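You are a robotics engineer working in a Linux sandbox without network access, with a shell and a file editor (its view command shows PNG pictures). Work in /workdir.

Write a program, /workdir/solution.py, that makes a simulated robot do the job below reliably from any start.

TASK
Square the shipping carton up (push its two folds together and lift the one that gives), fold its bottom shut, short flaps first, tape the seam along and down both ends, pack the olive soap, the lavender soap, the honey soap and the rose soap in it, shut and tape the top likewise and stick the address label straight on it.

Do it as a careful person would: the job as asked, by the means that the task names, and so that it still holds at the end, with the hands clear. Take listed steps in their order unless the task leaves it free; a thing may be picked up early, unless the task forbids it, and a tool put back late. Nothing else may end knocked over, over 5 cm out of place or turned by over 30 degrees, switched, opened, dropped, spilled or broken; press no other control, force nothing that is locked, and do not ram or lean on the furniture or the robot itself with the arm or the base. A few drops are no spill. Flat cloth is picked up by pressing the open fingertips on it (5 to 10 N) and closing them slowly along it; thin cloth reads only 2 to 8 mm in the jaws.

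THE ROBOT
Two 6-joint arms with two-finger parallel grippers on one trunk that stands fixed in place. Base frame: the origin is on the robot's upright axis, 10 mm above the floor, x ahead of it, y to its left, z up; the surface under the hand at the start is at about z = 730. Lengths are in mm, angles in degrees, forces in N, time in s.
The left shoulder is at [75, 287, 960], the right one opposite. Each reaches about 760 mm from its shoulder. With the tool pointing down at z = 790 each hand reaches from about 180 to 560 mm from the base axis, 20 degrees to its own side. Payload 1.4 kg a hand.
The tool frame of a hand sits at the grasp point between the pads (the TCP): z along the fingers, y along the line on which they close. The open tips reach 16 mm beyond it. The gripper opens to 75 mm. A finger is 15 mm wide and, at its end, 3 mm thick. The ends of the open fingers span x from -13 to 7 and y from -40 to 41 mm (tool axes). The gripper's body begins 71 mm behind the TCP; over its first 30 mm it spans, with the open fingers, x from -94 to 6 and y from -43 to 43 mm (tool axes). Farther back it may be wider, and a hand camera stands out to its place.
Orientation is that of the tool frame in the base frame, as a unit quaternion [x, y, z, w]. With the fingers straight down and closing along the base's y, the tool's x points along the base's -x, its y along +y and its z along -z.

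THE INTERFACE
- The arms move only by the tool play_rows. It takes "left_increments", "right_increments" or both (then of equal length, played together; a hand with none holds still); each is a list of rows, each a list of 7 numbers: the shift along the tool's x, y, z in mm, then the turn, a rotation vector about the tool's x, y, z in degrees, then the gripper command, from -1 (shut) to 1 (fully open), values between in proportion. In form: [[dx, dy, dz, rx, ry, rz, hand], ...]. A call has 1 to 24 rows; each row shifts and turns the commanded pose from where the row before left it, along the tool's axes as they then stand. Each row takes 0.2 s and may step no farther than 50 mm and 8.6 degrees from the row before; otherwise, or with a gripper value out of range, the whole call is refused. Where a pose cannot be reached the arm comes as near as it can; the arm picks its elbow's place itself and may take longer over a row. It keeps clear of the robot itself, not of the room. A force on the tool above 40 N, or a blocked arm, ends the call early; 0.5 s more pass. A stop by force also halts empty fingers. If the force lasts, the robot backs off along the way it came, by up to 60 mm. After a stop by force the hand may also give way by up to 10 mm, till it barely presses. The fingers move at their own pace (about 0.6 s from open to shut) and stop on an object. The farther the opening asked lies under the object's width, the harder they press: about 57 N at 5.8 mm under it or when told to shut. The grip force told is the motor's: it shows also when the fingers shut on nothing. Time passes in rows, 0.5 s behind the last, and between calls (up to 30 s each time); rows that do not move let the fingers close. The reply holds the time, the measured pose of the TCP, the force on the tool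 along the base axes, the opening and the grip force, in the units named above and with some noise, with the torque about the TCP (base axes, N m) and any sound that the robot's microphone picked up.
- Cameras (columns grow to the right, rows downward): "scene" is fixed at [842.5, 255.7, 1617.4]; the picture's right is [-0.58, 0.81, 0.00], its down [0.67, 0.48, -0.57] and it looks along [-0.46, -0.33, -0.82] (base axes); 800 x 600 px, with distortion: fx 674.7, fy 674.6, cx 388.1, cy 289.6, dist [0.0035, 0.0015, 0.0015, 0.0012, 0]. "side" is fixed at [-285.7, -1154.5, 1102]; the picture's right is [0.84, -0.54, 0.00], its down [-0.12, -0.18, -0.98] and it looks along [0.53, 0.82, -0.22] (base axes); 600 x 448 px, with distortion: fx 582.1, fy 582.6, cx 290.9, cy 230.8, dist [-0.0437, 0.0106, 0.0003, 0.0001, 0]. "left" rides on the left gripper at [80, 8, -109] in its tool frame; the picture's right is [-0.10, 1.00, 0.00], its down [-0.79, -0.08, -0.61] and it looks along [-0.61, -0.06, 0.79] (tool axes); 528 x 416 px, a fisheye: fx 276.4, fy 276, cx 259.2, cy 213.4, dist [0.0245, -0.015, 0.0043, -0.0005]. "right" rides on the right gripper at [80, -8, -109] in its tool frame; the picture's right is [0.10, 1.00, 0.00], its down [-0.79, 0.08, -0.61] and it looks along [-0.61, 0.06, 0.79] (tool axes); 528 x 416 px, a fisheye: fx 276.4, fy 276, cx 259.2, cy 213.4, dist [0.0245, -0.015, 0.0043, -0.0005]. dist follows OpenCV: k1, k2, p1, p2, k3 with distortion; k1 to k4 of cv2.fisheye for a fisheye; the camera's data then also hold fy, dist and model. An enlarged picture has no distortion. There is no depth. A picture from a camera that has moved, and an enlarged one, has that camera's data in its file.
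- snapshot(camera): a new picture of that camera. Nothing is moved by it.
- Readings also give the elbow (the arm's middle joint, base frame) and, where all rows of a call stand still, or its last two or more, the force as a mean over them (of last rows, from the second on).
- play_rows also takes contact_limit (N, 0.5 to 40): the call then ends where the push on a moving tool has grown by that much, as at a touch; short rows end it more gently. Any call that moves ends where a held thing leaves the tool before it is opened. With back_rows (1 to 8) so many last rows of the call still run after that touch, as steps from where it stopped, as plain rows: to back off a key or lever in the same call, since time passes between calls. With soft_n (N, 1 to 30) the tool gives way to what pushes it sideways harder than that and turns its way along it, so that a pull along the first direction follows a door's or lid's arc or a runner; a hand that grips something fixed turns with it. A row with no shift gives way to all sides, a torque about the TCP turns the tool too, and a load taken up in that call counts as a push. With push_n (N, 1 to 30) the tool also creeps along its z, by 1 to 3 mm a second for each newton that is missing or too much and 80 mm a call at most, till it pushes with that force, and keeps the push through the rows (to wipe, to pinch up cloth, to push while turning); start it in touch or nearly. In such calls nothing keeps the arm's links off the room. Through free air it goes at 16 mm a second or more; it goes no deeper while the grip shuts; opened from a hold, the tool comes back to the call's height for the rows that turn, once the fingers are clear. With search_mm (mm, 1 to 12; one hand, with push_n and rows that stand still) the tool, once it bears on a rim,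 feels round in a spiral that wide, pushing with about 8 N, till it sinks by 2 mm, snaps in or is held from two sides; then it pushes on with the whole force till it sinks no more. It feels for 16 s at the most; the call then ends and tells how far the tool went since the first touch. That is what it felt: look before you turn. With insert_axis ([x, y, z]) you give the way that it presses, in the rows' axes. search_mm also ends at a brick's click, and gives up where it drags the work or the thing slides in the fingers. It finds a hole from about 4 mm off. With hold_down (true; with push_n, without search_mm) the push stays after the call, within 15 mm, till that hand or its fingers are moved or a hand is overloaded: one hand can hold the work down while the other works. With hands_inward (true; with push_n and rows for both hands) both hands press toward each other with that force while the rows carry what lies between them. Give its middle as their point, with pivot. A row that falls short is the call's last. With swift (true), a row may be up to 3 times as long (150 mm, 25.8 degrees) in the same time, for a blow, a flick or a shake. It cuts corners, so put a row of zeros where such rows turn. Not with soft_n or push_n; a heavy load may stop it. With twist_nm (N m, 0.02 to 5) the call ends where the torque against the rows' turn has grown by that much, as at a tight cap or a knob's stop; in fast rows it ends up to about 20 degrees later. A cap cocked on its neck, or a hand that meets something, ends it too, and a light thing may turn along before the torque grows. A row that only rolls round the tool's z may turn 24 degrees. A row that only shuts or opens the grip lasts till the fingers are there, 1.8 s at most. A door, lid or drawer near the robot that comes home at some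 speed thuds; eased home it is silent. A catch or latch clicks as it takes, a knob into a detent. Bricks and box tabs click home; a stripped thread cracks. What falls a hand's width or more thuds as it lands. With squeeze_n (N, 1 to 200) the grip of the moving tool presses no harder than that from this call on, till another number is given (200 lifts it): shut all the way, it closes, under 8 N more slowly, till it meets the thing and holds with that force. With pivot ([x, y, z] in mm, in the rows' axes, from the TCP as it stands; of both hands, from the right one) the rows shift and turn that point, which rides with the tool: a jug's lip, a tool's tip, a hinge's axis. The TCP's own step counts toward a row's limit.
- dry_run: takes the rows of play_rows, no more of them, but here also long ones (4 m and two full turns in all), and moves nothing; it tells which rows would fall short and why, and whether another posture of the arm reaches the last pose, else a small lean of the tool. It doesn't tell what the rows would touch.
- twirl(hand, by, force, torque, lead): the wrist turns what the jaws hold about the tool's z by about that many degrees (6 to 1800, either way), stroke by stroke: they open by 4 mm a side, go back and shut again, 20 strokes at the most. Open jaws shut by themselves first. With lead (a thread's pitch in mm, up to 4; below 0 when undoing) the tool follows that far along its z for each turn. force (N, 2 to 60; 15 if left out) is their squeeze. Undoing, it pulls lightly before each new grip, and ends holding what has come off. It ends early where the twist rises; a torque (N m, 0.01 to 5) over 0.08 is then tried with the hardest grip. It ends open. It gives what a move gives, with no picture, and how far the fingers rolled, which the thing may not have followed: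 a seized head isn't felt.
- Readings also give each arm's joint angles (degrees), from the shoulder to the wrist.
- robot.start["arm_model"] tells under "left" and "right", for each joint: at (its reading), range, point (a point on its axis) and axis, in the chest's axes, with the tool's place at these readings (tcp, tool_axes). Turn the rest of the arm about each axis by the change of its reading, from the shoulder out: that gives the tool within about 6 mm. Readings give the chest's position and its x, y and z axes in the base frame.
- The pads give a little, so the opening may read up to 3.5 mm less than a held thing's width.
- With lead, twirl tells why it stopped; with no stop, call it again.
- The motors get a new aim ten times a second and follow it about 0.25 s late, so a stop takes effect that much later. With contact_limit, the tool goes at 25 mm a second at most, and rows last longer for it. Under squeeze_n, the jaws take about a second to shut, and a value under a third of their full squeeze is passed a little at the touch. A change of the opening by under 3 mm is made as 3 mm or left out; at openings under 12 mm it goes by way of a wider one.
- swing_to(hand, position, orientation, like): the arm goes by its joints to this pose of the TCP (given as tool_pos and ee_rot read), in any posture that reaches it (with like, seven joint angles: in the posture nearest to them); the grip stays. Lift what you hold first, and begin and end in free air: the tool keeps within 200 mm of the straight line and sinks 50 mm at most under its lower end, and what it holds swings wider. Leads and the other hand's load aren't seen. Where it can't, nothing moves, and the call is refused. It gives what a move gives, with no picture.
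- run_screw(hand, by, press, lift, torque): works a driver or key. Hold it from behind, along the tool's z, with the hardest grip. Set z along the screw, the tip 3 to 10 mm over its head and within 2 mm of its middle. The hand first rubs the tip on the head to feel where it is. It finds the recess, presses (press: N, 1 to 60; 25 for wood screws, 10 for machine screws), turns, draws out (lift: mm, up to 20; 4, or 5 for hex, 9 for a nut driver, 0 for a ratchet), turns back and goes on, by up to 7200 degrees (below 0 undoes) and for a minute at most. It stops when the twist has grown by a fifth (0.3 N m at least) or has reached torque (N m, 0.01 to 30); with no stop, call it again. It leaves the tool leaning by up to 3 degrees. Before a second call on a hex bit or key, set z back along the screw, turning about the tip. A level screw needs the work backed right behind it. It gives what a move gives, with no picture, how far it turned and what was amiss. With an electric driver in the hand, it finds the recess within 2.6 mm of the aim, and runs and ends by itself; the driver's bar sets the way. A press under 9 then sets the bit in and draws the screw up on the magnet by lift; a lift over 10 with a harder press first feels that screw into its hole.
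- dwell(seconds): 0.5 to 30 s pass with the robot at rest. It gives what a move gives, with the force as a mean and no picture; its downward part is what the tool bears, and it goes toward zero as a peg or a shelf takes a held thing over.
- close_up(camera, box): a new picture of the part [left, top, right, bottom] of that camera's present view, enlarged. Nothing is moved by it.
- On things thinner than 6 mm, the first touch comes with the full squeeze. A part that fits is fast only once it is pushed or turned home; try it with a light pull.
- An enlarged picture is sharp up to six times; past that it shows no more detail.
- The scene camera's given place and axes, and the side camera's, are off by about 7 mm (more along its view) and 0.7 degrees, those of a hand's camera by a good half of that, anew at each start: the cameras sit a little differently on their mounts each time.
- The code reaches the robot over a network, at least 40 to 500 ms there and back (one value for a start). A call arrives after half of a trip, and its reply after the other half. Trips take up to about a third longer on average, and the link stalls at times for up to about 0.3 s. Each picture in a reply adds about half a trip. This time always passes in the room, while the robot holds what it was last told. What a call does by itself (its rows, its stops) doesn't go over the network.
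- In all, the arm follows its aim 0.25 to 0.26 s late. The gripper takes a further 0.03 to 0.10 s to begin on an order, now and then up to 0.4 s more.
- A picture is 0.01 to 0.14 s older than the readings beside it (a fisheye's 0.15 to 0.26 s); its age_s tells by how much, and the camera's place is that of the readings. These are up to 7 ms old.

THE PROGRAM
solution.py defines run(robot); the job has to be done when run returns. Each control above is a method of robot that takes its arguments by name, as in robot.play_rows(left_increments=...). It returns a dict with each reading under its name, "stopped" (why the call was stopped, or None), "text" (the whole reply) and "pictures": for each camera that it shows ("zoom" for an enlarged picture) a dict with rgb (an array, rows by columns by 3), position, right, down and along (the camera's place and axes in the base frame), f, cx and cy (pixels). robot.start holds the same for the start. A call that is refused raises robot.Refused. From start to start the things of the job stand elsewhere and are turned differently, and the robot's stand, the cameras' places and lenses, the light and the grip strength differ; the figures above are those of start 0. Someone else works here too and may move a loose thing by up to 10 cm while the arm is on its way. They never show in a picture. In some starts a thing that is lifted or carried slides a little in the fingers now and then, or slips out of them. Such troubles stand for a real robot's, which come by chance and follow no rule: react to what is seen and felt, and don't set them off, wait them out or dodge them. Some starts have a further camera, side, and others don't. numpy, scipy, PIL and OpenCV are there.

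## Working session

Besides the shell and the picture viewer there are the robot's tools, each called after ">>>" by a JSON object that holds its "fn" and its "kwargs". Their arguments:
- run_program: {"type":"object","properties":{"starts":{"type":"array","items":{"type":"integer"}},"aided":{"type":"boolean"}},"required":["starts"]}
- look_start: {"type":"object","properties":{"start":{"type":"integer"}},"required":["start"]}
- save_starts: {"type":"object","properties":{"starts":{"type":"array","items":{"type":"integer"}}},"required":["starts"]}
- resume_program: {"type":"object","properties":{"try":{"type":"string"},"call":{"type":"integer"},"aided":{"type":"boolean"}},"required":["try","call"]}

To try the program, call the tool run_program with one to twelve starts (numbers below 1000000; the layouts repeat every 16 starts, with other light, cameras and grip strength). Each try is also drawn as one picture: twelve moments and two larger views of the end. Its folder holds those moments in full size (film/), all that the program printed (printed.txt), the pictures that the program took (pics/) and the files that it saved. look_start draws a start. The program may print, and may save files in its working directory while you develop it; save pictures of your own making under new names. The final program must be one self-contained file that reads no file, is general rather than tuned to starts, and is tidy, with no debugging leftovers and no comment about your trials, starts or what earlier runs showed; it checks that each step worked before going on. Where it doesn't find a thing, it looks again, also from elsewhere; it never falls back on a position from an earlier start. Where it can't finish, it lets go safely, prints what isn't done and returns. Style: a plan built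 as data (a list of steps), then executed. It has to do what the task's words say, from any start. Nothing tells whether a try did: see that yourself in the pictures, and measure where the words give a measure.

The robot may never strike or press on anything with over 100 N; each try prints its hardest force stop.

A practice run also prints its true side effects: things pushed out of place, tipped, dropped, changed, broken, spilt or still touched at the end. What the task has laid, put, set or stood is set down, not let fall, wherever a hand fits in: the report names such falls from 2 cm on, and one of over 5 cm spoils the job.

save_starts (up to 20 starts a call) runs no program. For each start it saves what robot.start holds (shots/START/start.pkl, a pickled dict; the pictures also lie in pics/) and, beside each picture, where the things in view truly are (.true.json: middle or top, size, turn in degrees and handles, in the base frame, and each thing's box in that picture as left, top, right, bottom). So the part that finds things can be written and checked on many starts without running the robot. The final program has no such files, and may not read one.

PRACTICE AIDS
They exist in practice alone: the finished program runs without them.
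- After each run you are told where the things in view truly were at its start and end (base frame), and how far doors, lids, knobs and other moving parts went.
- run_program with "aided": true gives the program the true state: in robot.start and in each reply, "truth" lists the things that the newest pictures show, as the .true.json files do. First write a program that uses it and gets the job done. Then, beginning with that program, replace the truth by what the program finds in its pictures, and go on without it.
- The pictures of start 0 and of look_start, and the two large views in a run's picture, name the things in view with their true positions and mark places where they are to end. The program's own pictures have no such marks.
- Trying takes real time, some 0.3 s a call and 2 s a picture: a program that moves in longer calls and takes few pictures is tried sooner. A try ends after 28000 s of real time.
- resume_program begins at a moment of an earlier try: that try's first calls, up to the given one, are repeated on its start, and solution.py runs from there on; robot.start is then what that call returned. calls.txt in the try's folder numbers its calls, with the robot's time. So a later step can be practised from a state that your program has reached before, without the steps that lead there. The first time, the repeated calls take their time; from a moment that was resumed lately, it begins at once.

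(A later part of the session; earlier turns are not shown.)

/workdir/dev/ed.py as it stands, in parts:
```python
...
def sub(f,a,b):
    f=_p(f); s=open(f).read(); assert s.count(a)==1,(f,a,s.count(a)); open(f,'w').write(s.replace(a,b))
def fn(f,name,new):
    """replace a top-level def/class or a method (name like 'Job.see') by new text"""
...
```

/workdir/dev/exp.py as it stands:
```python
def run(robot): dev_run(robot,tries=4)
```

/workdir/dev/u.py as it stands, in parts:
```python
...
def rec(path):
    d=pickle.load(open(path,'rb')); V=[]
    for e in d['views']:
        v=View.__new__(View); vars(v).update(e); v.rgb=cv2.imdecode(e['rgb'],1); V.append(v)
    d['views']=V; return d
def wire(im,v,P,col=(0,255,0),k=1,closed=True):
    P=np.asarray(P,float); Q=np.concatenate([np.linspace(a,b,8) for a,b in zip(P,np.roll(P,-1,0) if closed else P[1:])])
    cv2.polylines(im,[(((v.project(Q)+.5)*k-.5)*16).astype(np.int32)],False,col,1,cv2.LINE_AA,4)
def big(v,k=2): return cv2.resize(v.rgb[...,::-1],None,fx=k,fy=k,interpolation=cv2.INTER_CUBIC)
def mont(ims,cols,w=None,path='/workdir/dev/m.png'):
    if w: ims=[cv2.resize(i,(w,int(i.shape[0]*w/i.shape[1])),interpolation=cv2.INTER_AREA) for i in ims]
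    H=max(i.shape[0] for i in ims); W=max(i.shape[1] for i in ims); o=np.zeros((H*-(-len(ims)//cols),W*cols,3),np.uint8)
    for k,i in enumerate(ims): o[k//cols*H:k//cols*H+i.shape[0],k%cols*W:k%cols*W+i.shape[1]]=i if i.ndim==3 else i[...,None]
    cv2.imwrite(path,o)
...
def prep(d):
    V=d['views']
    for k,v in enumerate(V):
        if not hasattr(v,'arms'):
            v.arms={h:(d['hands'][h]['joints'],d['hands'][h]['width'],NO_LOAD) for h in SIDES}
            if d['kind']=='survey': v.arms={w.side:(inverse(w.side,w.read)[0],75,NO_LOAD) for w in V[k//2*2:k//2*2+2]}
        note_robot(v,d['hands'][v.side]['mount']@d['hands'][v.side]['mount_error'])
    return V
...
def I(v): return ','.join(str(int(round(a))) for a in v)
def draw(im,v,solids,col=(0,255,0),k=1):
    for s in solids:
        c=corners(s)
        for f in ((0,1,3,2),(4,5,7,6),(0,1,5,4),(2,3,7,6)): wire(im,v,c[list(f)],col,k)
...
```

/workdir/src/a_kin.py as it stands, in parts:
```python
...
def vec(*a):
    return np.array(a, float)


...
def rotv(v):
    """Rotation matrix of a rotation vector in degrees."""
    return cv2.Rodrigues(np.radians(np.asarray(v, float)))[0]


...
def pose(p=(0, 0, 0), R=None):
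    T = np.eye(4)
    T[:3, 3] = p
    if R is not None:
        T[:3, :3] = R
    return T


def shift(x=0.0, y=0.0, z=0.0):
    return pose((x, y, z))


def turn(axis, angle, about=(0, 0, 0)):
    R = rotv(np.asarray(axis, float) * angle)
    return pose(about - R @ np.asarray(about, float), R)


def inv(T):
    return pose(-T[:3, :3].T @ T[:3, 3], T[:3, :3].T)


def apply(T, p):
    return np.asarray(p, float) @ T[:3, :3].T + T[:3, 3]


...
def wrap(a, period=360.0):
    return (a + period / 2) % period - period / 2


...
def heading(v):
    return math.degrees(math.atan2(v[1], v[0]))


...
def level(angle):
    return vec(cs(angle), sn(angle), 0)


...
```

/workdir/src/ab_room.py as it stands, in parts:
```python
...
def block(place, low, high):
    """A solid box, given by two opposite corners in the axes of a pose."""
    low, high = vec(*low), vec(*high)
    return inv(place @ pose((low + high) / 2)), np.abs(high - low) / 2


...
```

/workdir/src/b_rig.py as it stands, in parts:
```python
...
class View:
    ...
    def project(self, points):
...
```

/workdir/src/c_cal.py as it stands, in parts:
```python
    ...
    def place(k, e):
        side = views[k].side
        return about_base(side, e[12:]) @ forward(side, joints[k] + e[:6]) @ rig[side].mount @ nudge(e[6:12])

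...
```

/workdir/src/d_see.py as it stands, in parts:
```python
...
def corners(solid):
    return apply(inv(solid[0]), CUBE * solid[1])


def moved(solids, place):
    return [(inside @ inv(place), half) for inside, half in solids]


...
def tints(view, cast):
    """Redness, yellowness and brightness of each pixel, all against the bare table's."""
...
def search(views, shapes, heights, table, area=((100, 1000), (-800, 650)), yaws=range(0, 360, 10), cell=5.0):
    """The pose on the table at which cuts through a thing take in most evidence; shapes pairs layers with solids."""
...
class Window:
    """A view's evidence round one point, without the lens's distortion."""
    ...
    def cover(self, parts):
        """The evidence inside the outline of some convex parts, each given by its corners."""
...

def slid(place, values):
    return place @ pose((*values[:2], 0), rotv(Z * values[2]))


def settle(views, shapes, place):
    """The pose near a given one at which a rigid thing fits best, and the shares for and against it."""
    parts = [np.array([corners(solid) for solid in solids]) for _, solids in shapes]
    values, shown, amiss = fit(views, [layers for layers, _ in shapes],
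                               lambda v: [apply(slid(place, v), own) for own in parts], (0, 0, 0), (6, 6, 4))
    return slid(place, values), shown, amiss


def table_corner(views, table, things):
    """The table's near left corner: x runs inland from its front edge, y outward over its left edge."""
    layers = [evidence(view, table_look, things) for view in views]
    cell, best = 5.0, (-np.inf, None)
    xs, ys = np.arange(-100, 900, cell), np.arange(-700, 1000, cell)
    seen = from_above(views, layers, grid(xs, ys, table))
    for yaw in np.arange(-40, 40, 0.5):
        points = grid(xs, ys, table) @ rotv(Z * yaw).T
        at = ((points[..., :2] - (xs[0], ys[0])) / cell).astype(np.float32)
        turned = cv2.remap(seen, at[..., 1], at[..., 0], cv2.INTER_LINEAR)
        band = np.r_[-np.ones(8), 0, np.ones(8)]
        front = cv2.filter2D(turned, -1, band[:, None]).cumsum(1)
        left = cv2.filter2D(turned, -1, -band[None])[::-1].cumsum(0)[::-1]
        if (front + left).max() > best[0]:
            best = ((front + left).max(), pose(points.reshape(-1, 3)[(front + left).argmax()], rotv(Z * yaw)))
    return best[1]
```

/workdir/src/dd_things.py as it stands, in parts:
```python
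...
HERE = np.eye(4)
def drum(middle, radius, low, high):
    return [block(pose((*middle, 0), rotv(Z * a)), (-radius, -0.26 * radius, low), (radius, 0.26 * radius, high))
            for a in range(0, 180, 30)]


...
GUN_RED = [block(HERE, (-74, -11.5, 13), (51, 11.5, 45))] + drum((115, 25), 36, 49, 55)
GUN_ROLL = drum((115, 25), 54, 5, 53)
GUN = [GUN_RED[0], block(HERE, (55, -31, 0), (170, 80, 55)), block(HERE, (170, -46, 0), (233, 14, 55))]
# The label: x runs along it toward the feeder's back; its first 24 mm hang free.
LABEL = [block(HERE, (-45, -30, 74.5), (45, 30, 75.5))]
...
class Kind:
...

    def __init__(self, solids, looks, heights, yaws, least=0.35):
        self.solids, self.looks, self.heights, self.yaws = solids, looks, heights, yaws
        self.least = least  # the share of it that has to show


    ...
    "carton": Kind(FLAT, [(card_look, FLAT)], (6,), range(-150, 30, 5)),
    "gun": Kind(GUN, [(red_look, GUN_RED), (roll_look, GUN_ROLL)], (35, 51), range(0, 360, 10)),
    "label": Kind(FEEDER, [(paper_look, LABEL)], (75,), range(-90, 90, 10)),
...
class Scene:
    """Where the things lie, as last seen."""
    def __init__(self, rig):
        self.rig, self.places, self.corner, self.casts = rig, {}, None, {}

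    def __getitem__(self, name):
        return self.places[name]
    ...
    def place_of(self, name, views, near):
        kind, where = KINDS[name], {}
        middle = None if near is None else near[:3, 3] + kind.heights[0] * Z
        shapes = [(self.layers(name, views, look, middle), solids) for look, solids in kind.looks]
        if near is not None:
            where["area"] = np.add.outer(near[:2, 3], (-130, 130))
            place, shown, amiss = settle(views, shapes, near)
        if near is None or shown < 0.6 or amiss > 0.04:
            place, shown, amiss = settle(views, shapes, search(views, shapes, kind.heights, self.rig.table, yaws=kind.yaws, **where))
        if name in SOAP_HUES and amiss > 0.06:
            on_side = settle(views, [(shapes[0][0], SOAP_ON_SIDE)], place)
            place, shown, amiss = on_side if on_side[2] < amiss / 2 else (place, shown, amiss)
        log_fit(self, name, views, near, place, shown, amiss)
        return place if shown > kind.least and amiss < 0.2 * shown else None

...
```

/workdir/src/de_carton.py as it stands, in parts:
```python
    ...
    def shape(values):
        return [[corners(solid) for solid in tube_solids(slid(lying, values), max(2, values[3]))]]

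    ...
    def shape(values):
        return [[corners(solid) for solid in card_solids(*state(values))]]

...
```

```bash
cd /workdir && sed -n 55,262p src/b_rig.py; cat dev/lib.py dev/mk.sh; cat dev/fakes.sh
```

```text
        """Colours (or another layer's values) seen at a 2-D array of points; zero outside the picture."""
        uv = self.project(points).astype(np.float32)
        return cv2.remap(self.rgb if image is None else image, uv[..., 0], uv[..., 1], cv2.INTER_LINEAR)


class Hand:
    """One arm: what it was last told, and how its true pose differs from the motors' readings."""

    def __init__(self, side, reading):
        self.side = side
        ZERO_ERRORS[side] = np.zeros(6)
        self.mount = None
        self.mount_error = self.base_error = np.eye(4)
        self.note(reading)
        self.aim, self.astray = self.read, False
        self.pressing_at = None
        self.opening = self.width
        self.release()

    def take(self, name, held, weight, middle, balls):
        """Note a thing in the fingers: its pose in the tool's axes, and its weight, middle and bulk in its own."""
        self.holds, self.held = name, held
        self.burden = (weight * Z, apply(held, middle))
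        self.load = np.c_[apply(held, balls[:, :3]), balls[:, 3]]

    def release(self):
        self.take(None, np.eye(4), 0, TIP, NO_LOAD)

    def note(self, reading):
        side = self.side
        self.joints = joints_read(side, reading)
        self.read = forward(side, self.joints)
        self.read[:3, 3] = reading[side + "_tool_pos"]
        self.force = vec(*reading.get(side + "_mean force", reading[side + "_wrist_force"]))
        self.moment = vec(*reading[side + "_moment"])
        self.width = reading[side + "_gripper_width"]

    def give_up_aim(self):
        self.aim, self.pressing_at, self.astray = self.read, None, True

    def row(self, A, B):
        step = inv(A) @ B
        return [float(v) for v in (*step[:3, 3], *logr(step[:3, :3]), np.clip(self.opening / 37.5 - 1, -1, 1))]

    def to_true(self, T):
        q = inverse(self.side, T)[0]
        return self.base_error @ forward(self.side, q + ZERO_ERRORS[self.side] + sag(self.side, q))

    def to_read(self, T):
        q = inverse(self.side, inv(self.base_error) @ T)[0] - ZERO_ERRORS[self.side]
        return forward(self.side, np.clip(q - sag(self.side, q), JOINT_LOW - 1, JOINT_HIGH + 1))

    @property
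    def pose(self):
        return self.to_true(self.read)

    @property
    def goal(self):
        return self.to_true(self.aim) if self.pressing_at is None else self.pressing_at


class Rig:
    """Moves the hands through true poses, round what is known to stand on the table, and takes pictures."""

    def __init__(self, robot):
        self.robot = robot
        self.hands = {side: Hand(side, robot.start) for side in SIDES}
        self.reply = robot.start
        self.table = 740.0
        self.things = {}

    def __getitem__(self, side):
        return self.hands[side]

    def note(self, reply, touch=False, moving=()):
        """Take in the readings. After a stop, the robot goes on from where the stopped hand is."""
        self.reply, stopped = reply, reply["stopped"]
        for hand in self.hands.values():
            hand.note(reply)
        if stopped and not touch:
            for side in SIDES:
                self[side].astray = True
                if side in stopped or side in moving:
                    self[side].give_up_aim()
            raise Trouble(stopped)

    def solids(self, *without):
        return [BEAM, MAST] + [solid for name, own in self.things.items() if name not in without for solid in own]

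    def room(self, side, *without, more=()):
        """What one hand has to keep clear of: the table, the things on it and the other arm."""
        other = self[OTHER[side]]
        return Room(self.table, self.solids(*without) + list(more), sweep(other.side, [other.pose], other.width, other.load))

    def move(self, paths, speed=150.0, spin=40.0, push=None, **options):
        """Take each hand through its poses (mm and degrees a second), exerting the forces in push on the way.

        Tells whether it ended at a touch that was asked for; any other stop is a trouble."""
        hands, ahead = [self[side] for side in paths], []
        for hand in hands:
            path = np.reshape(paths[hand.side], (-1, 4, 4))
            hand.pressing_at = path[-1]
            forces, at = (push or {}).get(hand.side, (np.zeros(3), TIP))
            ahead.append([hand.to_read(lean(hand.side, T, [(F, at), hand.burden]))
                          for T, F in zip(path, np.broadcast_to(forces, (len(path), 3)))])
        ahead = [[own[min(k, len(own) - 1)] for own in ahead] for k in range(max(map(len, ahead)))]
        stuck = 0
        while ahead:
            aims = [[hand.aim for hand in hands]]
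            for target in ahead:
                legs = list(zip(aims[-1], target))
                spans = np.array([apart(*leg) for leg in legs]) / (0.2 * min(speed, 240), 0.2 * min(spin, 42))
                n = max(1, math.ceil(spans.max() - 1e-6))
                aims += [[blend(*leg, (i + 1) / n) for leg in legs] for i in range(n)]
            done, short = self.play(hands, aims[:25], options)
            if self.reply["stopped"]:
                return True
            ahead = aims[done + 1:]
            if short:
                ahead, stuck = ahead[2:] or ahead[-1:], stuck + 1
            if stuck > 6:
                for hand in hands:
                    hand.pressing_at = hand.pose
                raise Trouble("an arm cannot follow its way")
        return False

    def play(self, hands, aims, options):
        """One call. Tells how many rows were played, and whether the last of them fell short."""
        parts = list(zip(*aims))
        rows = {hand.side + "_increments": [hand.row(A, B) for A, B in zip(part, part[1:])] for hand, part in zip(hands, parts)}
        self.note(self.robot.play_rows(**rows, **options), "contact_limit" in options, [hand.side for hand in hands])
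        short = {side: rest for side, *rest in re.findall(FELL_SHORT, self.reply["text"])}
        done = max((int(row) for row, *_ in short.values()), default=len(aims) - 1)
        for hand, part in zip(hands, parts):
            hand.aim = part[done]
            if self.reply["stopped"]:
                hand.aim, hand.pressing_at = self.nearest(part, hand.read), None
            elif hand.side in short:
                missing = vec(*short[hand.side][1:]).sum() / (sum(apart(part[done - 1], part[done])) + 1e-6)
                hand.aim, hand.astray = blend(part[done], part[done - 1], min(missing, 1)), True
        return done, bool(short)

    @staticmethod
    def nearest(part, T):
        between = [blend(A, B, s) for A, B in zip(part, part[1:]) for s in np.linspace(0, 1, 12)]
        return min(between, key=lambda A: sum(apart(A, T)))

    def swing(self, goals, **options):
        """Go through the poses by the joints."""
        stages = {side: inverse(side, np.array([self[side].goal, *np.reshape(T, (-1, 4, 4))]))[0]
                  for side, T in goals.items()}
        paths = {side: [] for side in goals}
        for k in range(min(map(len, stages.values())) - 1):
            n, worst = 1, 1.0
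            while worst >= 1:
                n = math.ceil(n * worst)
                legs = {side: forward(side, np.linspace(q[k], q[k + 1], n + 1)) for side, q in stages.items()}
                worst = max((vec(*apart(A, B)) / (45, 8)).max() for leg in legs.values() for A, B in zip(leg, leg[1:]))
            for side, leg in legs.items():
                paths[side] += list(leg[1:])
        return self.move(paths, **{"speed": 240, "spin": 42, **options})

    def travel(self, side, T, *without):
        """Go to a pose in free air by a way that is clear."""
        hand = self[side]
        self.swing({side: self.room(side, *without).route(side, hand.goal, T, max(hand.opening, hand.width), hand.load)})
        if vec(*apart(hand.pose, T)) @ (1, 2) > 40:
            hand.give_up_aim()
            raise Trouble(f"the {side} hand has not got where it should")
        if hand.astray:
            with suppress(self.robot.Refused):
                self.note(self.robot.swing_to(hand=side, position=hand.aim[:3, 3].tolist(), like=joints_told(side, hand.joints),
                                              orientation=Rotation.from_matrix(hand.aim[:3, :3]).as_quat().tolist()))
                hand.astray = False

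    def feel_table(self, side, T):
        """Lower a hand that is over a pose in which it should just touch; tells how much higher it does."""
        hand = self[side]
        for believed in (1, 3, 6, 6):  # The joints' friction may feel like a touch.
            touched = self.move({side: shift(0, 0, -14) @ T}, speed=20, contact_limit=4)
            if not touched or hand.pose[2, 3] < T[2, 3] + believed:
                break
        return hand.pose[2, 3] - T[2, 3]

    def ease_off(self, *sides):
        self.move({side: self[side].goal for side in sides}, speed=80)

    def grip(self, openings, squeeze=200):
        for side, opening in openings.items():
            self[side].opening = opening
        rows = {side + "_increments": [self[side].row(np.eye(4), np.eye(4))] * 2 for side in openings}
        self.note(self.robot.play_rows(**rows, squeeze_n=squeeze))

    def rest(self, seconds=0.5):
        self.note(self.robot.dwell(seconds=seconds))

    def look(self, side, box=None):
        if box is None:
            picture = self.robot.snapshot(camera=side)["pictures"][side]
        else:
            picture = self.robot.close_up(camera=side, box=[int(v) for v in box])["pictures"]["zoom"]
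        hand = self[side]
        read = camera_pose(picture) @ inv(hand.mount)
        view = View(picture, hand.to_true(read) @ hand.mount @ hand.mount_error)
        view.side, view.read = side, read
        view.arms = {own.side: (own.joints, own.width, NO_LOAD if own.holds == "label" else own.load)
                     for own in self.hands.values()}
        return view
import math
import re
from contextlib import suppress
from itertools import product

import numpy as np
import cv2
from scipy.spatial.distance import cdist
from scipy.spatial.transform import Rotation
from scipy.optimize import least_squares
from scipy.sparse.csgraph import dijkstra

X, Y, Z = np.eye(3)
SIDES = ("left", "right")
OTHER = {"left": "right", "right": "left"}


def vec(*a):
    return np.array(a, float)


def unit(v):
    v = np.asarray(v, float)
    return v / np.linalg.norm(v)


def rotv(v):
    """Rotation matrix of a rotation vector in degrees."""
    return cv2.Rodrigues(np.radians(np.asarray(v, float)))[0]


def logr(R):
    return Rotation.from_matrix(R).as_rotvec(degrees=True)


def pose(p=(0, 0, 0), R=None):
    T = np.eye(4)
    T[:3, 3] = p
    if R is not None:
        T[:3, :3] = R
    return T


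def shift(x=0.0, y=0.0, z=0.0):
    return pose((x, y, z))


def turn(axis, angle, about=(0, 0, 0)):
    R = rotv(np.asarray(axis, float) * angle)
    return pose(about - R @ np.asarray(about, float), R)


def inv(T):
    return pose(-T[:3, :3].T @ T[:3, 3], T[:3, :3].T)


def apply(T, p):
    return np.asarray(p, float) @ T[:3, :3].T + T[:3, 3]


def axes(z, y):
    """Tool axes with the fingers along z that close as nearly as can be along y."""
    z = unit(z)
    x = unit(np.cross(y, z))
    return np.column_stack([x, np.cross(z, x), z])


def blend(A, B, s):
    R = A[:3, :3] @ rotv(s * logr(A[:3, :3].T @ B[:3, :3]))
    return pose(A[:3, 3] + s * (B[:3, 3] - A[:3, 3]), R)


def apart(A, B):
    """Distance and angle between two poses."""
    return np.linalg.norm(A[:3, 3] - B[:3, 3]), np.linalg.norm(logr(A[:3, :3].T @ B[:3, :3]))


def wrap(a, period=360.0):
    return (a + period / 2) % period - period / 2


def step(value, low, high):
    return np.clip((value - low) / (high - low), 0, 1)


def heading(v):
    return math.degrees(math.atan2(v[1], v[0]))


def sn(angle):
    return math.sin(math.radians(angle))


def cs(angle):
    return math.cos(math.radians(angle))


def level(angle):
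    return vec(cs(angle), sn(angle), 0)


def down(yaw=0.0):
    return axes(-Z, level(yaw + 90))


TIP = (0, 0, 16)


def touching(p, R, own=TIP):
    """The tool pose with these axes that has one of the tool's own points at p."""
    return pose(p - R @ vec(*own), R)


ARM_BASE = {"left": vec(60, 300, 960), "right": vec(60, -300, 960)}
LINKS = np.array([[20, 0, 0], [0, 0, 264], [-60, 0, 245], [0, 0, 74], [0, 0, 0], [44, 0, 166.3]], float)
JOINT_AXES = np.array([Z, Y, Y, Y, -X, Z])
JOINT_LOW = vec(-148, -88, 2, -88, -88, -118)
JOINT_HIGH = vec(148, 118, 175, 88, 88, 118)
ZERO_ERRORS = {side: np.zeros(6) for side in SIDES}  # true less read joint angles; the calibration fills them in


def from_base(side, poses):
    return np.linalg.norm((poses[..., :3, 3] - ARM_BASE[side])[..., :2], axis=-1)


def joints_read(side, reading):
    q = reading[side + "_joint angles"]
    s = 1 if side == "right" else -1
    return vec(s * q[0], q[1], q[3], q[4], s * (90 - q[5]), s * q[6])


def joints_told(side, q):
    s = 1 if side == "right" else -1
    return [float(v) for v in (s * q[0], q[1], 0, q[2], q[3], 90 - s * q[4], s * q[5])]


def hinge(axis, angles):
    """Rotation matrices about one axis, for an array of angles in degrees."""
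    a = np.radians(angles)[..., None, None]
    K = np.array([[0, -axis[2], axis[1]], [axis[2], 0, -axis[0]], [-axis[1], axis[0], 0]])
    return np.eye(3) + np.sin(a) * K + (1 - np.cos(a)) * (K @ K)


def chain(side, q):
    """Frames at the six joints (after their turn) and at the tool, for one or many sets of joint angles."""
    q = np.asarray(q, float)
    frames = np.tile(np.eye(4), (7, *q.shape[:-1], 1, 1))
    p, R = ARM_BASE[side], np.eye(3)
    for j in range(7):
        if j < 6:
            R = R @ hinge(JOINT_AXES[j], q[..., j])
        frames[j, ..., :3, :3], frames[j, ..., :3, 3] = R, p
        p = p + R @ LINKS[min(j, 5)]
    return frames


def forward(side, q):
    return chain(side, q)[6]


def inverse(side, T):
    """Joint angles for one or many tool poses, and how far they stay inside their ranges (negative: out of reach)."""
    R = T[..., :3, :3]
    w = T[..., :3, 3] - R @ LINKS[5] - ARM_BASE[side]
    q1 = np.degrees(np.arctan2(w[..., 1], w[..., 0]))
    R = hinge(Z, -q1) @ R
    q5 = np.degrees(np.arcsin(np.clip(R[..., 1, 2], -1, 1)))
    pitch = (np.arctan2(R[..., 0, 2], R[..., 2, 2]) + 0.5) % (2 * np.pi) - 0.5
    r = np.hypot(w[..., 0], w[..., 1]) - 20 - 74 * np.sin(pitch)
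    h = w[..., 2] - 74 * np.cos(pitch)
    d, a, b = np.hypot(r, h), 264.0, math.hypot(245, 60)
    bend = np.arccos(np.clip((d * d - a * a - b * b) / (2 * a * b), -1, 1))
    q2 = np.degrees(np.arctan2(r, h) - np.arctan2(b * np.sin(bend), a + b * np.cos(bend)))
    q3 = np.degrees(bend + math.atan2(60, 245))
    pitch = np.degrees(pitch)
    R = hinge(X, q5) @ hinge(Y, -pitch) @ R
    q = np.stack([q1, q2, q3, pitch - q2 - q3, q5, np.degrees(np.arctan2(R[..., 1, 0], R[..., 0, 0]))], axis=-1)
    read = q - ZERO_ERRORS[side]
    return q, np.minimum(np.minimum(read - JOINT_LOW, JOINT_HIGH - read).min(-1), (a + b - d - 8) / 2)
< truncated lines 388-2728 >
...carton."""
    rig = job.rig
    clear_feeder(job)
    side, peel, lay, spot = label_ways(job, job.box)
    job.approach({side: peel}, 30)
    rig.move({side: peel[1]}, speed=50)
    rig.grip({side: 0})
    DEV(job, 'shut', [side], peel[1][:3, 3], 260)
    rig.move({side: peel[2:]}, speed=40)
    rig[side].take("label", inv(label_grasp(0, 1, 0)), 0, (0, 0, 0), LABEL_BALLS)
    return side, inv(peel[1]) @ job.scene["label"] @ shift(0, 0, 75), inv(spot) @ lay, inv(job.box) @ spot


def stick_label(job):
    """Lay the label on the carton and draw the fingers out from under it."""
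    rig = job.rig
    if job.label is not None:
        return
    if not any(rig[side].holds for side in SIDES):
        job.peeled = peel_label(job)
    side, seat, lay, spot = job.peeled
    spot, other = job.box @ spot, OTHER[side]
    lay = spot @ inv(label_slip(job, side, seat)) @ lay
    job.free(other, lay)
    rig.travel(side, lay[0])
    rig.move({side: lay[1:4]}, speed=40)
    rig[side].release()
    job.label, away = spot, {side: lay[5]}
    with suppress(Trouble):
        away[other] = pin_label(job, other, spot)
    DEV(job, 'laid', (), spot[:3, 3], 260)
    rig.grip({side: 12})
    rig.move({side: lay[4]}, speed=30)
    rig.ease_off(*SIDES)
    rig.move(away, speed=60)


def see_label(job):
    """Find the label on the carton."""
    view = job.watch(SIDES, apply(job.label, corners(SHEET)), 70, 280)
    job.label, shown, _ = settle([view], [([evidence(view, paper_look)], [SHEET])], job.label)
    record(job, 'stuck', [view]); log('  stuck', rel(job.box, job.label), round(shown, 2))
    check(shown > 0.6, "the label is not on the carton")


def smooth_label(job):
    rig = job.rig
    see_label(job)
    ways = dab_ways(job.label, DABS)
    side, k = job.either_hand(ways[:, (0, 1, -1)], "the label", 0, 30 * DABBING[:, 2, 2])
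    job.approach({side: ways[k]}, 0)
    rig.move({side: [shift(0, 0, up) @ T for T in ways[k, 1:] for up in (10, 0, 0, 0, 0, 10)]}, speed=120,
             push={side: (np.outer((0, 0, 4, 4, 0, 0) * len(DABS), -Z), TIP)})
    rig.move({side: shift(0, 0, 50) @ ways[k, -1]})
    see_label(job)
    check(abs(wrap(heading((inv(job.box) @ job.label)[:, 0]), 180)) < 8, "the label is not straight")


# ---------------------------------------------------------------- where to work

WOBBLES = ((0, 0, 0), (7, 7, 3), (-7, -7, 3), (7, -7, -3), (-7, 7, -3))


def sites(rig, xs, ys, yaws):
    return np.array([pose((x, y, rig.table), rotv(Z * yaw)) for x, y, yaw in product(xs, ys, yaws)])


def yaws_of(poses):
    return np.degrees(np.arctan2(poses[:, 1, 0], poses[:, 0, 0]))


def space(rig, poses, body):
    """How far a body stays from the things that are not to be moved."""
    return distance(carried(poses, body), rig.solids("carton", *SOAPS)).min(-1)


def wanting(value, least, plenty):
    """A penalty that is nothing where there is plenty, and huge under the least."""
    return 6 * step(value, plenty, least) + 100 * (value < least) + np.maximum(0, least - value)


def first_workable(poses, dislike, rehearse, what):
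    """The least disliked pose at and round which a rehearsal goes through; those near one that fails are tried later."""
    best = (0, None)
    for _ in range(30):
        k, passed = dislike.argmin(), 0
        with suppress(Trouble):
            for wobble in WOBBLES:
                rehearse(slid(poses[k], wobble))
                passed += 1
        best = max(best, (passed * (1 if dislike[k] < 100 else 0.1), k), key=lambda tried: tried[0])
        if passed == len(WOBBLES):
            break
        away = np.linalg.norm((poses - poses[k])[:, :2] * (100, 100, 0, 1), axis=(1, 2))
        dislike = dislike + 1000 * (away < 1) + 2 * step(away, 60, 0)
    check(best[0], f"there is no room to {what}")
    log('  site', what.split()[0], I(poses[best[1]][:2, 3]), round(heading(poses[best[1]][:3, 0])), 'd', round(dislike[best[1]] % 1000), *[best[0]] * (best[0] < 5))
    return poses[best[1]]


def work_site(job):
    rig = job.rig
    boxes = sites(rig, range(400, 521, 10), range(-300, 41, 20), range(-64, -45, 3))
    taping = np.minimum(*(stroke_marks(rig, boxes @ shift(0, 0, rim + 4), SOAPS) for rim in (RIM_BOTTOM_UP, RIM_UPRIGHT)))
    dislike = (wanting(space(rig, boxes, BOX_BODY), 18, 50) + wanting(taping, 1, 18)
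               + wanting(job.scene.inland(carried(boxes, BOX_BODY)).min(1), -15, 25)
               + np.abs(yaws_of(boxes) + 53) / 3 + np.linalg.norm(boxes[:, :2, 3] - (425, -150), axis=1) / 30)

    def rehearse(box):
        clasp_ways(rig, *shove_way(box, box), SOAPS)
        for rim in (RIM_BOTTOM_UP, RIM_UPRIGHT):
            wedge_way(rig, box, rim, SOAPS)
            rehearse_tape(rig, box @ turn(Z, -3 * (rim == RIM_BOTTOM_UP)), rim, SOAPS)  # folding turns the empty carton a little
        for rim, k in product((RIM_BOTTOM_UP, RIM_UPRIGHT), range(4)):
            ramp_way(rig, box, rim, k, SOAPS)

    return first_workable(boxes, dislike, rehearse, "shut the carton")


def turning_site(job):
    rig, work = job.rig, job.sites["work"]
    boxes = sites(rig, range(350, 501, 15), range(-290, 81, 25), (-94, -86, -78, -70, -62))
    dislike = (wanting(space(rig, boxes, ROLL_ROOM), 18, 45) + wanting(job.scene.inland(carried(boxes, BOX_BODY)).min(1), -15, 15)
               + np.abs(yaws_of(boxes) + 82) / 6 + np.linalg.norm((boxes - work)[:, :2, 3], axis=1) / 30)

    def rehearse(box):
        rehearse_turn(job, box, SOAPS)
        clasp_ways(rig, *shove_way(work, box), SOAPS)

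    return first_workable(boxes, dislike, rehearse, "turn the carton over")


def packing_site(job):
    rig, work, rolled = job.rig, job.sites["work"], job.sites["turn"] @ ROLLED
    boxes = sites(rig, range(320, 481, 15), range(-140, 101, 20), range(-146, -113, 8))
    reach = inverse("left", boxes[:, None, None] @ PACK_POSES[:2, np.abs(PACKINGS[:, 1]) == 12])[1].max(2).min(1)
    across = np.array([wrap(heading(box[:3, 3] - ARM_BASE["left"]) - heading(box[:3, 1])) for box in boxes])
    ways = np.array([[blend(box, end, s) for end in (work, rolled) for s in (0.25, 0.5, 0.75)] for box in boxes])
    dislike = (wanting(space(rig, boxes, BOX_BODY), 15, 45) + wanting(space(rig, ways, BOX_BODY).min(1), 5, 25)
               + wanting(job.scene.inland(carried(boxes, BOX_BODY)).min(1), -60, 10) + wanting(reach, 2, 15)
               + wanting(-np.abs(across), -14, -5) + np.linalg.norm((boxes - work)[:, :2, 3], axis=1) / 40)

    def rehearse(box):
        for k in range(4):
            berth_pose(rig, box, k, 4)
        for start, end in ((rolled, box), (box, work)):
            pinch_way(job, tow_stops(start, end), RIM_UPRIGHT, without=SOAPS)

    return first_workable(boxes, dislike, rehearse, "pack the carton")


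def squaring_site(job):
    rig, flat = job.rig, job.lying
    poses = np.concatenate([[flat], sites(rig, range(320, 501, 15), range(-280, 81, 20), range(-104, -63, 8))])
    room = Room(rig.table, rig.solids("carton", *SOAPS))
    marks = [(room.ease(side, (poses[:, None, None] @ ways[:, judged]).reshape(len(poses) * len(ways), -1, 4, 4), opening)
              .reshape(len(poses), -1) - leaning_dislike(ways)).max(1)
             for side, ways, judged, opening in (("left", HOLD_WAYS, [0, 2], 0), ("right", LIFT_WAYS, [0, 2, 10, 13, 17], 75))]
    rising = apply(shift(-110) @ turn(Y, -140), lattice((0, -121, 0), (150, 121, 0), 30))
    dislike = (wanting(np.minimum(space(rig, poses, FLAT_BODY), space(rig, poses, rising)), 12, 40)
               + wanting(job.scene.inland(carried(poses, TUBE_BODY)).min(1), -10, 15) + 2 * wanting(np.min(marks, axis=0), 3, 20)
               + np.abs(yaws_of(poses) + 88) / 8 + np.linalg.norm((poses - flat)[:, :2, 3], axis=1) / 80)
    dislike += 2 * wanting(carried(poses, [(0, -121, 0)])[:, 0, 0], 262, 300) + wanting(-poses[:, 1, 3] + job.scene["label"][1, 3], -80, 100)
    ways = np.array([[dragged(flat, T, s) for s in (0.35, 0.7)] for T in poses])
    dislike += 15 * step(space(rig, ways, FLAT_BODY[::2]).min(1), 15, -15)
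    dislike[0] -= 4

    def rehearse(lying):
        room.choose("left", lying @ HOLD_WAYS, "the fold")
        room.choose("right", lying @ LIFT_WAYS, "the fold", 75)
        stand_way(job, lying, TUBE_HALF, SOAPS)

    return first_workable(poses, dislike, rehearse, "square the carton")


def choose_sites(job):
    job.sites["work"] = work_site(job)
    job.sites["turn"] = turning_site(job)
    job.sites["pack"] = packing_site(job)
    job.sites["square"] = squaring_site(job)


def make_room(job):
    """Move the soaps that lie where the carton or the hands have to go, or out of the left hand's reach."""
    scene, work, turning, square = job.scene, job.sites["work"], job.sites["turn"], job.sites["square"]
    zones = [block(blend(work, turning, s), (-134, -99, 0), (134, 99, 50)) for s in (0, 0.5)]
    zones += [block(turning, (-140, -120, 0), (140, 130, 50)), block(job.sites["pack"], (-160, -110, 0), (160, 110, 50))]
    if job.box is None:
        zones += [block(square, (-170, -55, 0), (320, 55, 50)), block(square, (-132, -135, 0), (132, 150, 50))]
        zones += [block(dragged(job.lying, square, s), (-111 - 18 * s, -121 - 18 * s, 0), (261 + 18 * s, 121 + 18 * s, 50))
                  for s in (0.33, 0.67, 1)]
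    slack = 0
    for _ in range(12):
        handy = {name: [within_reach(job, side, name) for side in SIDES] for name in SOAPS}
        amiss = [name for name in SOAPS if not handy[name][0] or distance(apply(scene[name], SOAP_OUTLINE), zones).min() < -slack]
        if not amiss:
            return
        name = max(amiss, key=lambda name: (any(handy[name]), not handy[name][0]))
        job.see(name)
        if not within_reach(job, "left", name):
            fetch_soap(job, name, soap_grasp(-30))
            continue
        spots = free_spots(job, name, zones, slack)
        crowding = (np.linalg.norm(spots[:, None, :2, 3] - spots[:, :2, 3], axis=-1) < 100).sum(1) / max(len(spots), 1)
        way = shift_way(job, name, spots, np.minimum(distance(spots[:, :3, 3], zones), 110) / 15 - np.linspace(0, 3, len(spots))
                        + np.clip(left_marks(job, name, spots, PACK_GRASP), 0, 15) - 8 * (len(amiss) - 1) * crowding)
        if way:
            shift_soap(job, name, *way)
        else:
            slack += 8
    raise Trouble("a soap is still in the way")


def look_round(job):
    """Calibrate the arms on the table's things, and find them all."""
    rig, scene = job.rig, job.scene
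    views, disagreement = survey(rig)
    check(disagreement < 0.6, "the pictures of the table do not agree")
    record(job, 'survey', views)
    find_all(job, views)


def find_all(job, views):
    rig, scene = job.rig, job.scene
    for view in views:
        note_robot(view, rig[view.side].mount @ rig[view.side].mount_error)
    scene.find_table(views)
    missing = [name for name in KINDS if name not in scene.places and not scene.find(name, views)]
    if missing:
        views += [job.watch(SIDES, [(450, y, rig.table)], 66, 420) for y in (250, 0, -250, -500)]
    for name in missing:
        check(scene.find(name, views), f"the {name} is not to be seen")
    alike = ("honey", "olive")
    for name, place in zip(alike, sorted((scene[name] for name in alike), key=lambda place: soap_hue(views, place))):
        scene.note(name, place)
    job.note_tube(scene["carton"], 2)


# ---------------------------------------------------------------- the plan

def shutting(end):
    return [(f"fold the first short {end} flap", fold_short, 0), (f"fold the second short {end} flap", fold_short, 2),
            (f"fold the long {end} flaps", fold_long), (f"tape the {end}", tape)]


PLAN = [
    ("find the things", look_round),
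    ("choose where to work", choose_sites),
    ("move the soaps out of the way", make_room),
    ("look at the flat carton", Job.see_carton),
    ("slide the flat carton within reach", drag_flat),
    ("square the carton up", square_up),
    ("stand the carton bottom up", stand_up),
    ("bring the carton before the hands", tow_box, "work"),
    *shutting("bottom"),
    ("roll the carton onto its side", roll_box),
    ("stand the carton on its bottom", right_box),
    ("bring the carton near the soaps", tow_box, "pack"),
    *[(f"pack soap {count} of 4", pack, count) for count in (1, 2, 3, 4)],
    ("bring the carton back before the hands", tow_box, "work"),
    *shutting("top"),
    ("put the tape gun back", return_gun),
    ("stick the label on", stick_label),
    ("smooth the label down", smooth_label),
]
TRIES = 6


def withdraw(job, side):
    """Stop pressing or pinching, and draw a hand back from whatever it is near."""
    rig, hand = job.rig, job.rig[side]
    if hand.holds in ("gun", *SOAPS) and hand.width < 15:
        lost = hand.pose @ hand.held
        job.scene.note(hand.holds, pose((*lost[:2, 3], rig.table), rotv(Z * heading(lost[:3, 0]))))
        hand.release()
    rig.ease_off(side)
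    if not hand.holds and hand.opening < hand.width - 1:
        rig.grip({side: min(hand.width + 25, 75)})
    if Room(rig.table, rig.solids()).clearance(side, inverse(side, hand.pose)[0], hand.width, hand.load) < 20:
        rig.move({side: [shift(0, 0, up) @ hand.goal @ shift(0, 0, -30) for up in (10, 70)]}, speed=60)


def put_down(job, side):
    if job.rig[side].holds == "gun":
        put_gun_down(job)
    elif job.rig[side].holds in SOAPS:
        put_soap_back(job, side)


def let_go(job):
    """Leave everything standing by itself, with both hands up and away."""
    sides = sorted(SIDES, key=lambda side: bool(job.rig[side].holds))
    for do, side in [(withdraw, side) for side in sides] + [(do, side) for side in sides for do in (put_down, Job.free)]:
        with suppress(Trouble, job.rig.robot.Refused):
            do(job, side)


def carry_out(job, what, do, *arguments):
    """Try a step until it has worked, looking afresh after each mishap; tells whether it has."""
    for job.attempt in range(TRIES):
        try:
            if job.attempt and job.lying is not None:
                job.see_carton(worked=[0, 1, 2, 3] * (job.rim != RIM_SIDE))
            do(job, *arguments)
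            return True
        except Exception as mishap:
            print(f"Could not {what}: {mishap}")
            DEV_MISHAP(job, mishap)
            let_go(job)
    return False


def run(robot):
    job = Job(robot)
    for k, planned in enumerate(PLAN):
        if not carry_out(job, *planned):
            print("Not done:", "; ".join(what for what, *_ in PLAN[k:]))
            return
    let_go(job)
    print("The carton is packed, taped and labelled.")
#!/bin/bash
cd /workdir; cat $(LC_ALL=C ls src/*.py) dev/base.py dev/stand.py "$@" > solution.py; python3 -m py_compile solution.py; cat $(LC_ALL=C ls src/*.py) > dev/lib.py
#!/bin/bash
cd /workdir; L=${1:-$(ls dev/scenes | sed 's/.pkl//' | sort -n)}; echo $L | tr ' ' '\n' | xargs -P2 -I{} sh -c "python3 dev/fake.py {} $2 2>&1 | tail -5"
```

```bash
cd /workdir/dev && cat > t34.py <<'E'
from u import *
ims=[]
for run,ns in (('073_start86',(305,308)),('073_start89',(259,262)),('073_start95',(273,277)),('078_start99',(350,353))):
    print(run,[os.path.basename(p)[4:-4] for p in sorted(glob.glob(f'/workdir/runs/{run}/rec_*')) if int(os.path.basename(p)[4:8])>=ns[0]][:12])
for run,ns in (('073_start86',(305,332)),('073_start89',(262,286)),('073_start95',(277,301)),('078_start99',(353,380))):
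    for n in ns:
        d=rec(glob.glob(f'/workdir/runs/{run}/rec_{n:04d}*')[0]); ims.append(big(d['views'][-1],1))
mont(ims,4,400)
E
python3 t34.py
```

```text
073_start86 ['0305_gun', '0308_gun', '0329_carton', '0332_gun', '0335_gun', '0355_carton', '0358_gun', '0361_gun']
073_start89 ['0259_gun', '0262_gun', '0283_carton', '0286_gun', '0293_carton', '0296_gun']
073_start95 ['0273_gun', '0277_gun', '0298_carton', '0301_gun', '0305_gun', '0325_carton', '0328_gun', '0332_gun']
078_start99 ['0350_gun', '0353_gun', '0374_carton', '0377_gun', '0380_gun']
```

View /workdir/dev/m.png

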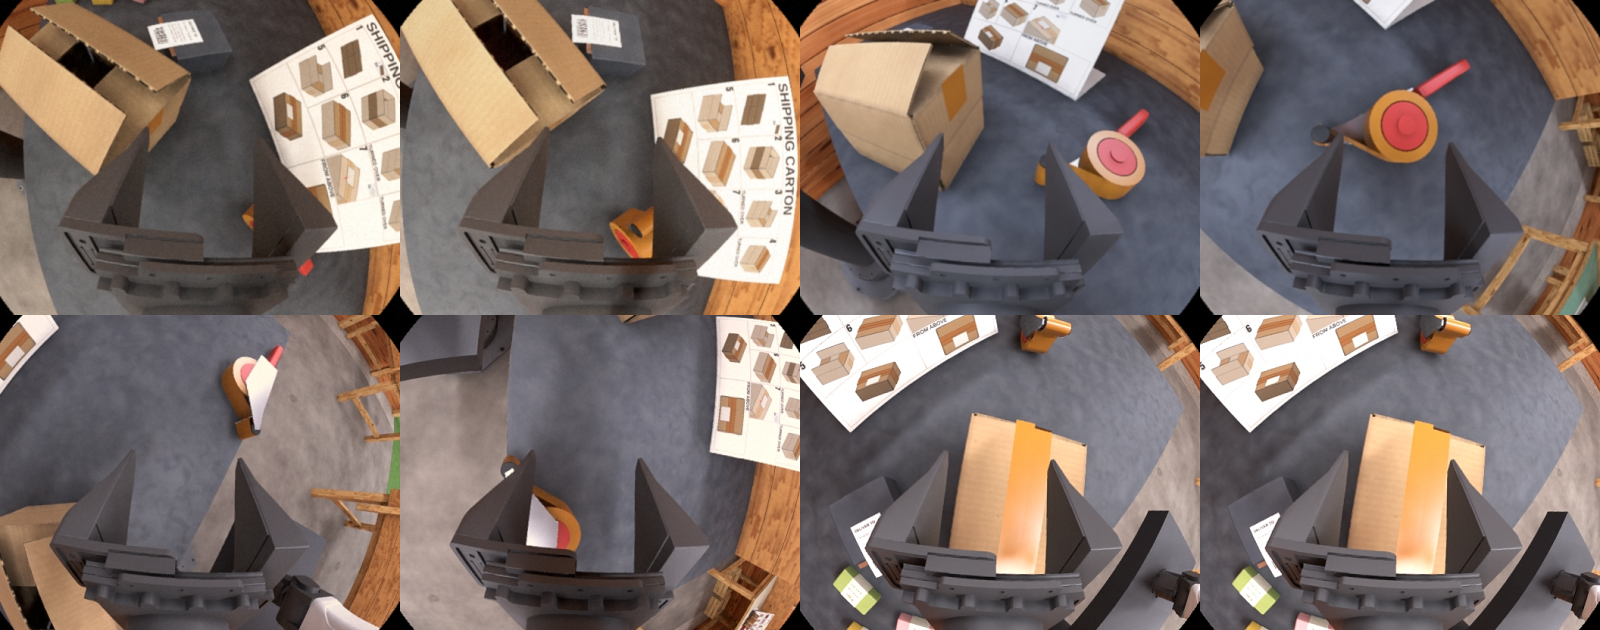

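```bash
cd /workdir && cp -r src old/src_079pre && python3 - <<'E'
import sys; sys.path.insert(0,'dev'); from ed import *
fn('src/d_see.py','slid','''def slid(place, values):
    """A pose moved on the level: ahead, to its left and round."""
    flat = pose(place[:3, 3], rotv(Z * heading(place[:3, 0])))
    return flat @ pose((*values[:2], 0), rotv(Z * values[2])) @ inv(flat) @ place
''')
sub('src/d_see.py','''def table_corner(''','''def support(views, shapes, place):
    """All the evidence that a rigid thing's outline takes in."""
    total = 0
    for layers, solids in shapes:
        parts = apply(place, [corners(solid) for solid in solids])
        for window in (Window(view, layer, parts.mean((0, 1)), 220) for view, layer in zip(views, layers)):
            total += window.cover(parts).sum() / window.focal**2
    return total


def table_corner(''')
E
grep -n "slid(" src/*.py | cut -c1-150; sed -n 1,60p dev/ed.py | head -30; cd dev; cat > t34.py <<'E'
from u import *
ims=[]
for run,n in (('073_start89',286),('073_start89',262),('073_start95',277),('073_start86',335),('078_start99',350)):
    d=rec(glob.glob(f'/workdir/runs/{run}/rec_{n:04d}*')[0]); v=d['views'][-1]; t=d['allT']['red tape gun']; print(run,len(d['views']),{k:t[k] for k in t if k not in('box',)})
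E
python3 t34.py
```

```text
src/d_see.py:221:def slid(place, values):
src/d_see.py:231:                               lambda v: [apply(slid(place, v), own) for own in parts], (0, 0, 0), (6, 6, 4))
src/d_see.py:232:    return slid(place, values), shown, amiss
src/de_carton.py:22:        return [[corners(solid) for solid in tube_solids(slid(lying, values), max(2, values[3]))]]
src/de_carton.py:28:    return slid(lying, values), max(2, values[3]), shown, amiss
src/de_carton.py:90:        return slid(box, values), rim, bent, shear + loose * values[3]
src/g_tape.py:115:        places = np.array([slid(scene["gun"], move) for move in moves])
src/j_label.py:75:        return apply(flat @ turn(across, values[3], LABEL_TIP) @ slid(pose(LABEL_TIP), values), corners(SHEET) - LABEL_TIP)
src/j_label.py:85:            return slid(pose(LABEL_TIP), values) @ pose(-LABEL_TIP)
src/k_site.py:33:                rehearse(slid(poses[k], wobble))
import os
def _p(f): return '/workdir/'+f if os.path.exists('/workdir/'+f) else f'/workdir/src/{f}.py'
def sub(f,a,b):
    f=_p(f); s=open(f).read(); assert s.count(a)==1,(f,a,s.count(a)); open(f,'w').write(s.replace(a,b))
def fn(f,name,new):
    """replace a top-level def/class or a method (name like 'Job.see') by new text"""
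    import ast
    f=_p(f); s=open(f).read(); L=s.split('\n'); body=ast.parse(s).body
    for part in name.split('.'): node=[n for n in body if getattr(n,'name',0)==part][0]; body=node.body
    a=min([node.lineno]+[d.lineno for d in node.decorator_list])-1; b=node.end_lineno
    if not new:
        while a and not L[a-1]: a-=1
    L[a:b]=new.strip('\n').split('\n') if new else []; open(f,'w').write('\n'.join(L))
073_start89 1 {'name': 'red tape gun', 'centre': [780.0, -349.0, 770.0], 'size': [307.0, 125.0, 58.0], 'yaw': -176.0, 'tilt': 0, 'foot_top_z': [741.0, 799.0], 'handles': [[872.0, -325.0, 770.0]], 'n': 286}
073_start89 2 {'name': 'red tape gun', 'centre': [780.0, -349.0, 770.0], 'size': [307.0, 125.0, 58.0], 'yaw': -176.0, 'tilt': 0, 'foot_top_z': [741.0, 799.0], 'handles': [[872.0, -325.0, 770.0]], 'n': 262}
073_start95 2 {'name': 'red tape gun', 'centre': [243.0, -712.0, 772.0], 'size': [307.0, 125.0, 58.0], 'yaw': 84.0, 'tilt': 176, 'foot_top_z': [732.0, 812.0], 'handles': [[216.0, -803.0, 766.0]], 'n': 274}
073_start86 2 {'name': 'red tape gun', 'centre': [740.0, -433.0, 786.0], 'size': [307.0, 125.0, 58.0], 'yaw': 117.0, 'tilt': 90, 'foot_top_z': [672.0, 899.0], 'handles': [[782.0, -516.0, 768.0]], 'n': 335}
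078_start99 1 {'name': 'red tape gun', 'centre': [685.0, -582.0, 797.0], 'size': [307.0, 125.0, 58.0], 'yaw': 131.0, 'tilt': 90, 'foot_top_z': [683.0, 910.0], 'handles': [[747.0, -652.0, 779.0]], 'n': 341}
```

```bash
cd /workdir && python3 - <<'E'
import sys; sys.path.insert(0,'dev'); from ed import *
sub('src/dd_things.py','''GUN_ROLL = drum((115, 25), 54, 5, 53)
''','''GUN_ROLL = drum((115, 25), 54, 5, 53)
GUN_WEB = [block(pose((160, 55, 0), rotv(Z * -56)), (0, -1, 5), (104, 1, 53))]
''')
sub('src/dd_things.py','''# The label: x runs along''','''GUN_FALLEN = [shift(0, 0, 21) @ turn(Y, -4) @ turn(X, 180) @ shift(0, 0, -29),  # upside down, and on either edge
              shift(0, 0, 37) @ turn(Y, -21) @ turn(X, -90), shift(0, 0, 20) @ turn(Y, -6.6) @ turn(X, 90)]
# The label: x runs along''')
sub('src/dd_things.py','''    def __init__(self, solids, looks, heights, yaws, least=0.35):
        self.solids, self.looks, self.heights, self.yaws = solids, looks, heights, yaws
        self.least = least  # the share of it that has to show
''','''    def __init__(self, solids, looks, heights, yaws, least=0.35, fallen=()):
        self.solids, self.looks, self.heights, self.yaws = solids, looks, heights, yaws
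        self.least = least  # the share of it that has to show
        self.fallen = fallen  # how else it may come to rest
''')
sub('src/dd_things.py','''(roll_look, GUN_ROLL)], (35, 51), range(0, 360, 10)),''','''(roll_look, GUN_ROLL + GUN_WEB)], (35, 51), range(0, 360, 10), fallen=GUN_FALLEN),''')
sub('src/dd_things.py','''        if near is None or shown < 0.6 or amiss > 0.04:
            place, shown, amiss = settle(views, shapes, search(views, shapes, kind.heights, self.rig.table, yaws=kind.yaws, **where))
''','''        if near is None or shown < 0.6 or amiss > 0.04 or name in self.fallen:
            starts = [search(views, [(layers, moved(solids, stance)) for layers, solids in shapes], kind.heights, self.rig.table,
                             yaws=kind.yaws, **where) @ stance for stance in (HERE, *kind.fallen * (name in self.fallen))]
            place, shown, amiss = max((settle(views, shapes, start) for start in starts), key=lambda got: support(views, shapes, got[0]))
''')
sub('src/dd_things.py','''        self.rig, self.places, self.corner, self.casts = rig, {}, None, {}
''','''        self.rig, self.places, self.corner, self.casts = rig, {}, None, {}
        self.fallen = set()  # what has slipped out of a hand, and may lie in any way
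''')
E
dev/mk.sh dev/exp.py; cd dev; cat > t34.py <<'E'
from u import *
import lib
def scene_of(d):
    rig=types.SimpleNamespace(table=d['table'],things=dict(d['things'])); s=Scene(rig); vars(s).update(d['state']['scene']); s.fallen={'gun'}; return s
ims=[]; so=lib.support; sc=[]
lib.support=lambda *a:(sc.append(so(*a)),sc[-1])[1]
for run,nss in (('073_start86',([305],[308],[335],[308,335,361])),('073_start89',([259],[262],[286])),('073_start95',([273],[277],[301],[305])),('078_start99',([350],[353],[380]))):
  for ns in nss:
    V=[]
    for n in ns: d=rec(glob.glob(f'/workdir/runs/{run}/rec_{n:04d}*')[0]); V+=prep(d)
    s=scene_of(d)
    for v in V: v.tints=tints(v,s.casts[v.side])
    got=[]; lib.log_fit=lambda *a:got.extend(a[4:]); t0=time.time(); sc.clear()
    ok=s.place_of('gun',V,None) is not None; P=got[0]; t=d['allT']['red tape gun']
    print(run,ns,len(V),ok,'tilt',round(np.degrees(np.arccos(P[2,2]))),t['tilt'],'y',round(P[2,1]),'d',I(apply(P,(-16,0,29))-t['handles'][0]),round(wrap(heading(P[:3,0])-t['yaw'])),'q',I(vec(*got[1:])*100),'sup',I(vec(*sc)*1000),round(time.time()-t0,1))
    v=V[-1]; im=big(v,3); draw(im,v,moved(GUN_RED[:1]+GUN_WEB,P),k=3)
    for z in (5,53): wire(im,v,apply(P,[(115,25,z)+54*level(a) for a in range(0,360,20)]),k=3); wire(im,v,apply(P,[(220,-33,z)+12.5*level(a) for a in range(0,360,40)]),k=3)
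    u,w=(v.project(vec(*t['centre'])[None])[0]*3).astype(int); im=cv2.copyMakeBorder(im,250,250,250,250,0)[max(w,0):max(w,0)+500,max(u,0):max(u,0)+500]
    if im.shape[:2]==(500,500): ims.append(im)
mont(ims,5,300)
E
python3 t34.py
```

```text
073_start86 [305] 1 False tilt 0 90 y 0 d -485,618,-2 -44 q 2,0 sup 1,1,1,1 4.9
073_start86 [308] 2 False tilt 90 90 y -1 d -5,15,0 2 q 10,0 sup 6,7,9,7 9.0
073_start86 [335] 2 False tilt 90 90 y -1 d -4,13,0 1 q 27,1 sup 46,46,71,30 5.5
073_start86 [308, 335, 361] 6 False tilt 90 90 y -1 d -3,13,0 1 q 23,1 sup 86,91,151,70 10.2
073_start89 [259] 1 False tilt 0 88 y 0 d 277,2,-349 52 q 17,1 sup 14,10,-13,12 7.9
073_start89 [262] 2 True tilt 0 0 y 0 d 6,15,1 3 q 45,2 sup 107,81,62,65 7.7
073_start89 [286] 1 True tilt 0 0 y 0 d 5,15,1 2 q 93,2 sup 160,115,93,70 10.2
073_start95 [273] 1 False tilt 90 175 y -1 d 806,235,11 -156 q 18,0 sup 4,3,5,4 8.4
073_start95 [277] 2 False tilt 176 176 y 0 d -2,-6,-1 -1 q 40,11 sup 23,43,26,35 5.4
073_start95 [301] 1 False tilt 90 174 y 1 d 133,47,-2 46 q 14,2 sup 4,3,15,15 4.9
073_start95 [305] 2 True tilt 176 176 y 0 d -4,-4,0 -1 q 36,5 sup 30,52,35,37 11.0
078_start99 [350] 1 True tilt 90 90 y -1 d 18,22,1 9 q 38,1 sup 9,8,12,12 10.3
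078_start99 [353] 2 False tilt 90 90 y -1 d -54,-34,1 -20 q 39,9 sup 15,-2,21,18 11.2
078_start99 [380] 2 False tilt 90 90 y -1 d -44,-31,1 -17 q 40,8 sup 15,-2,22,17 10.0
```

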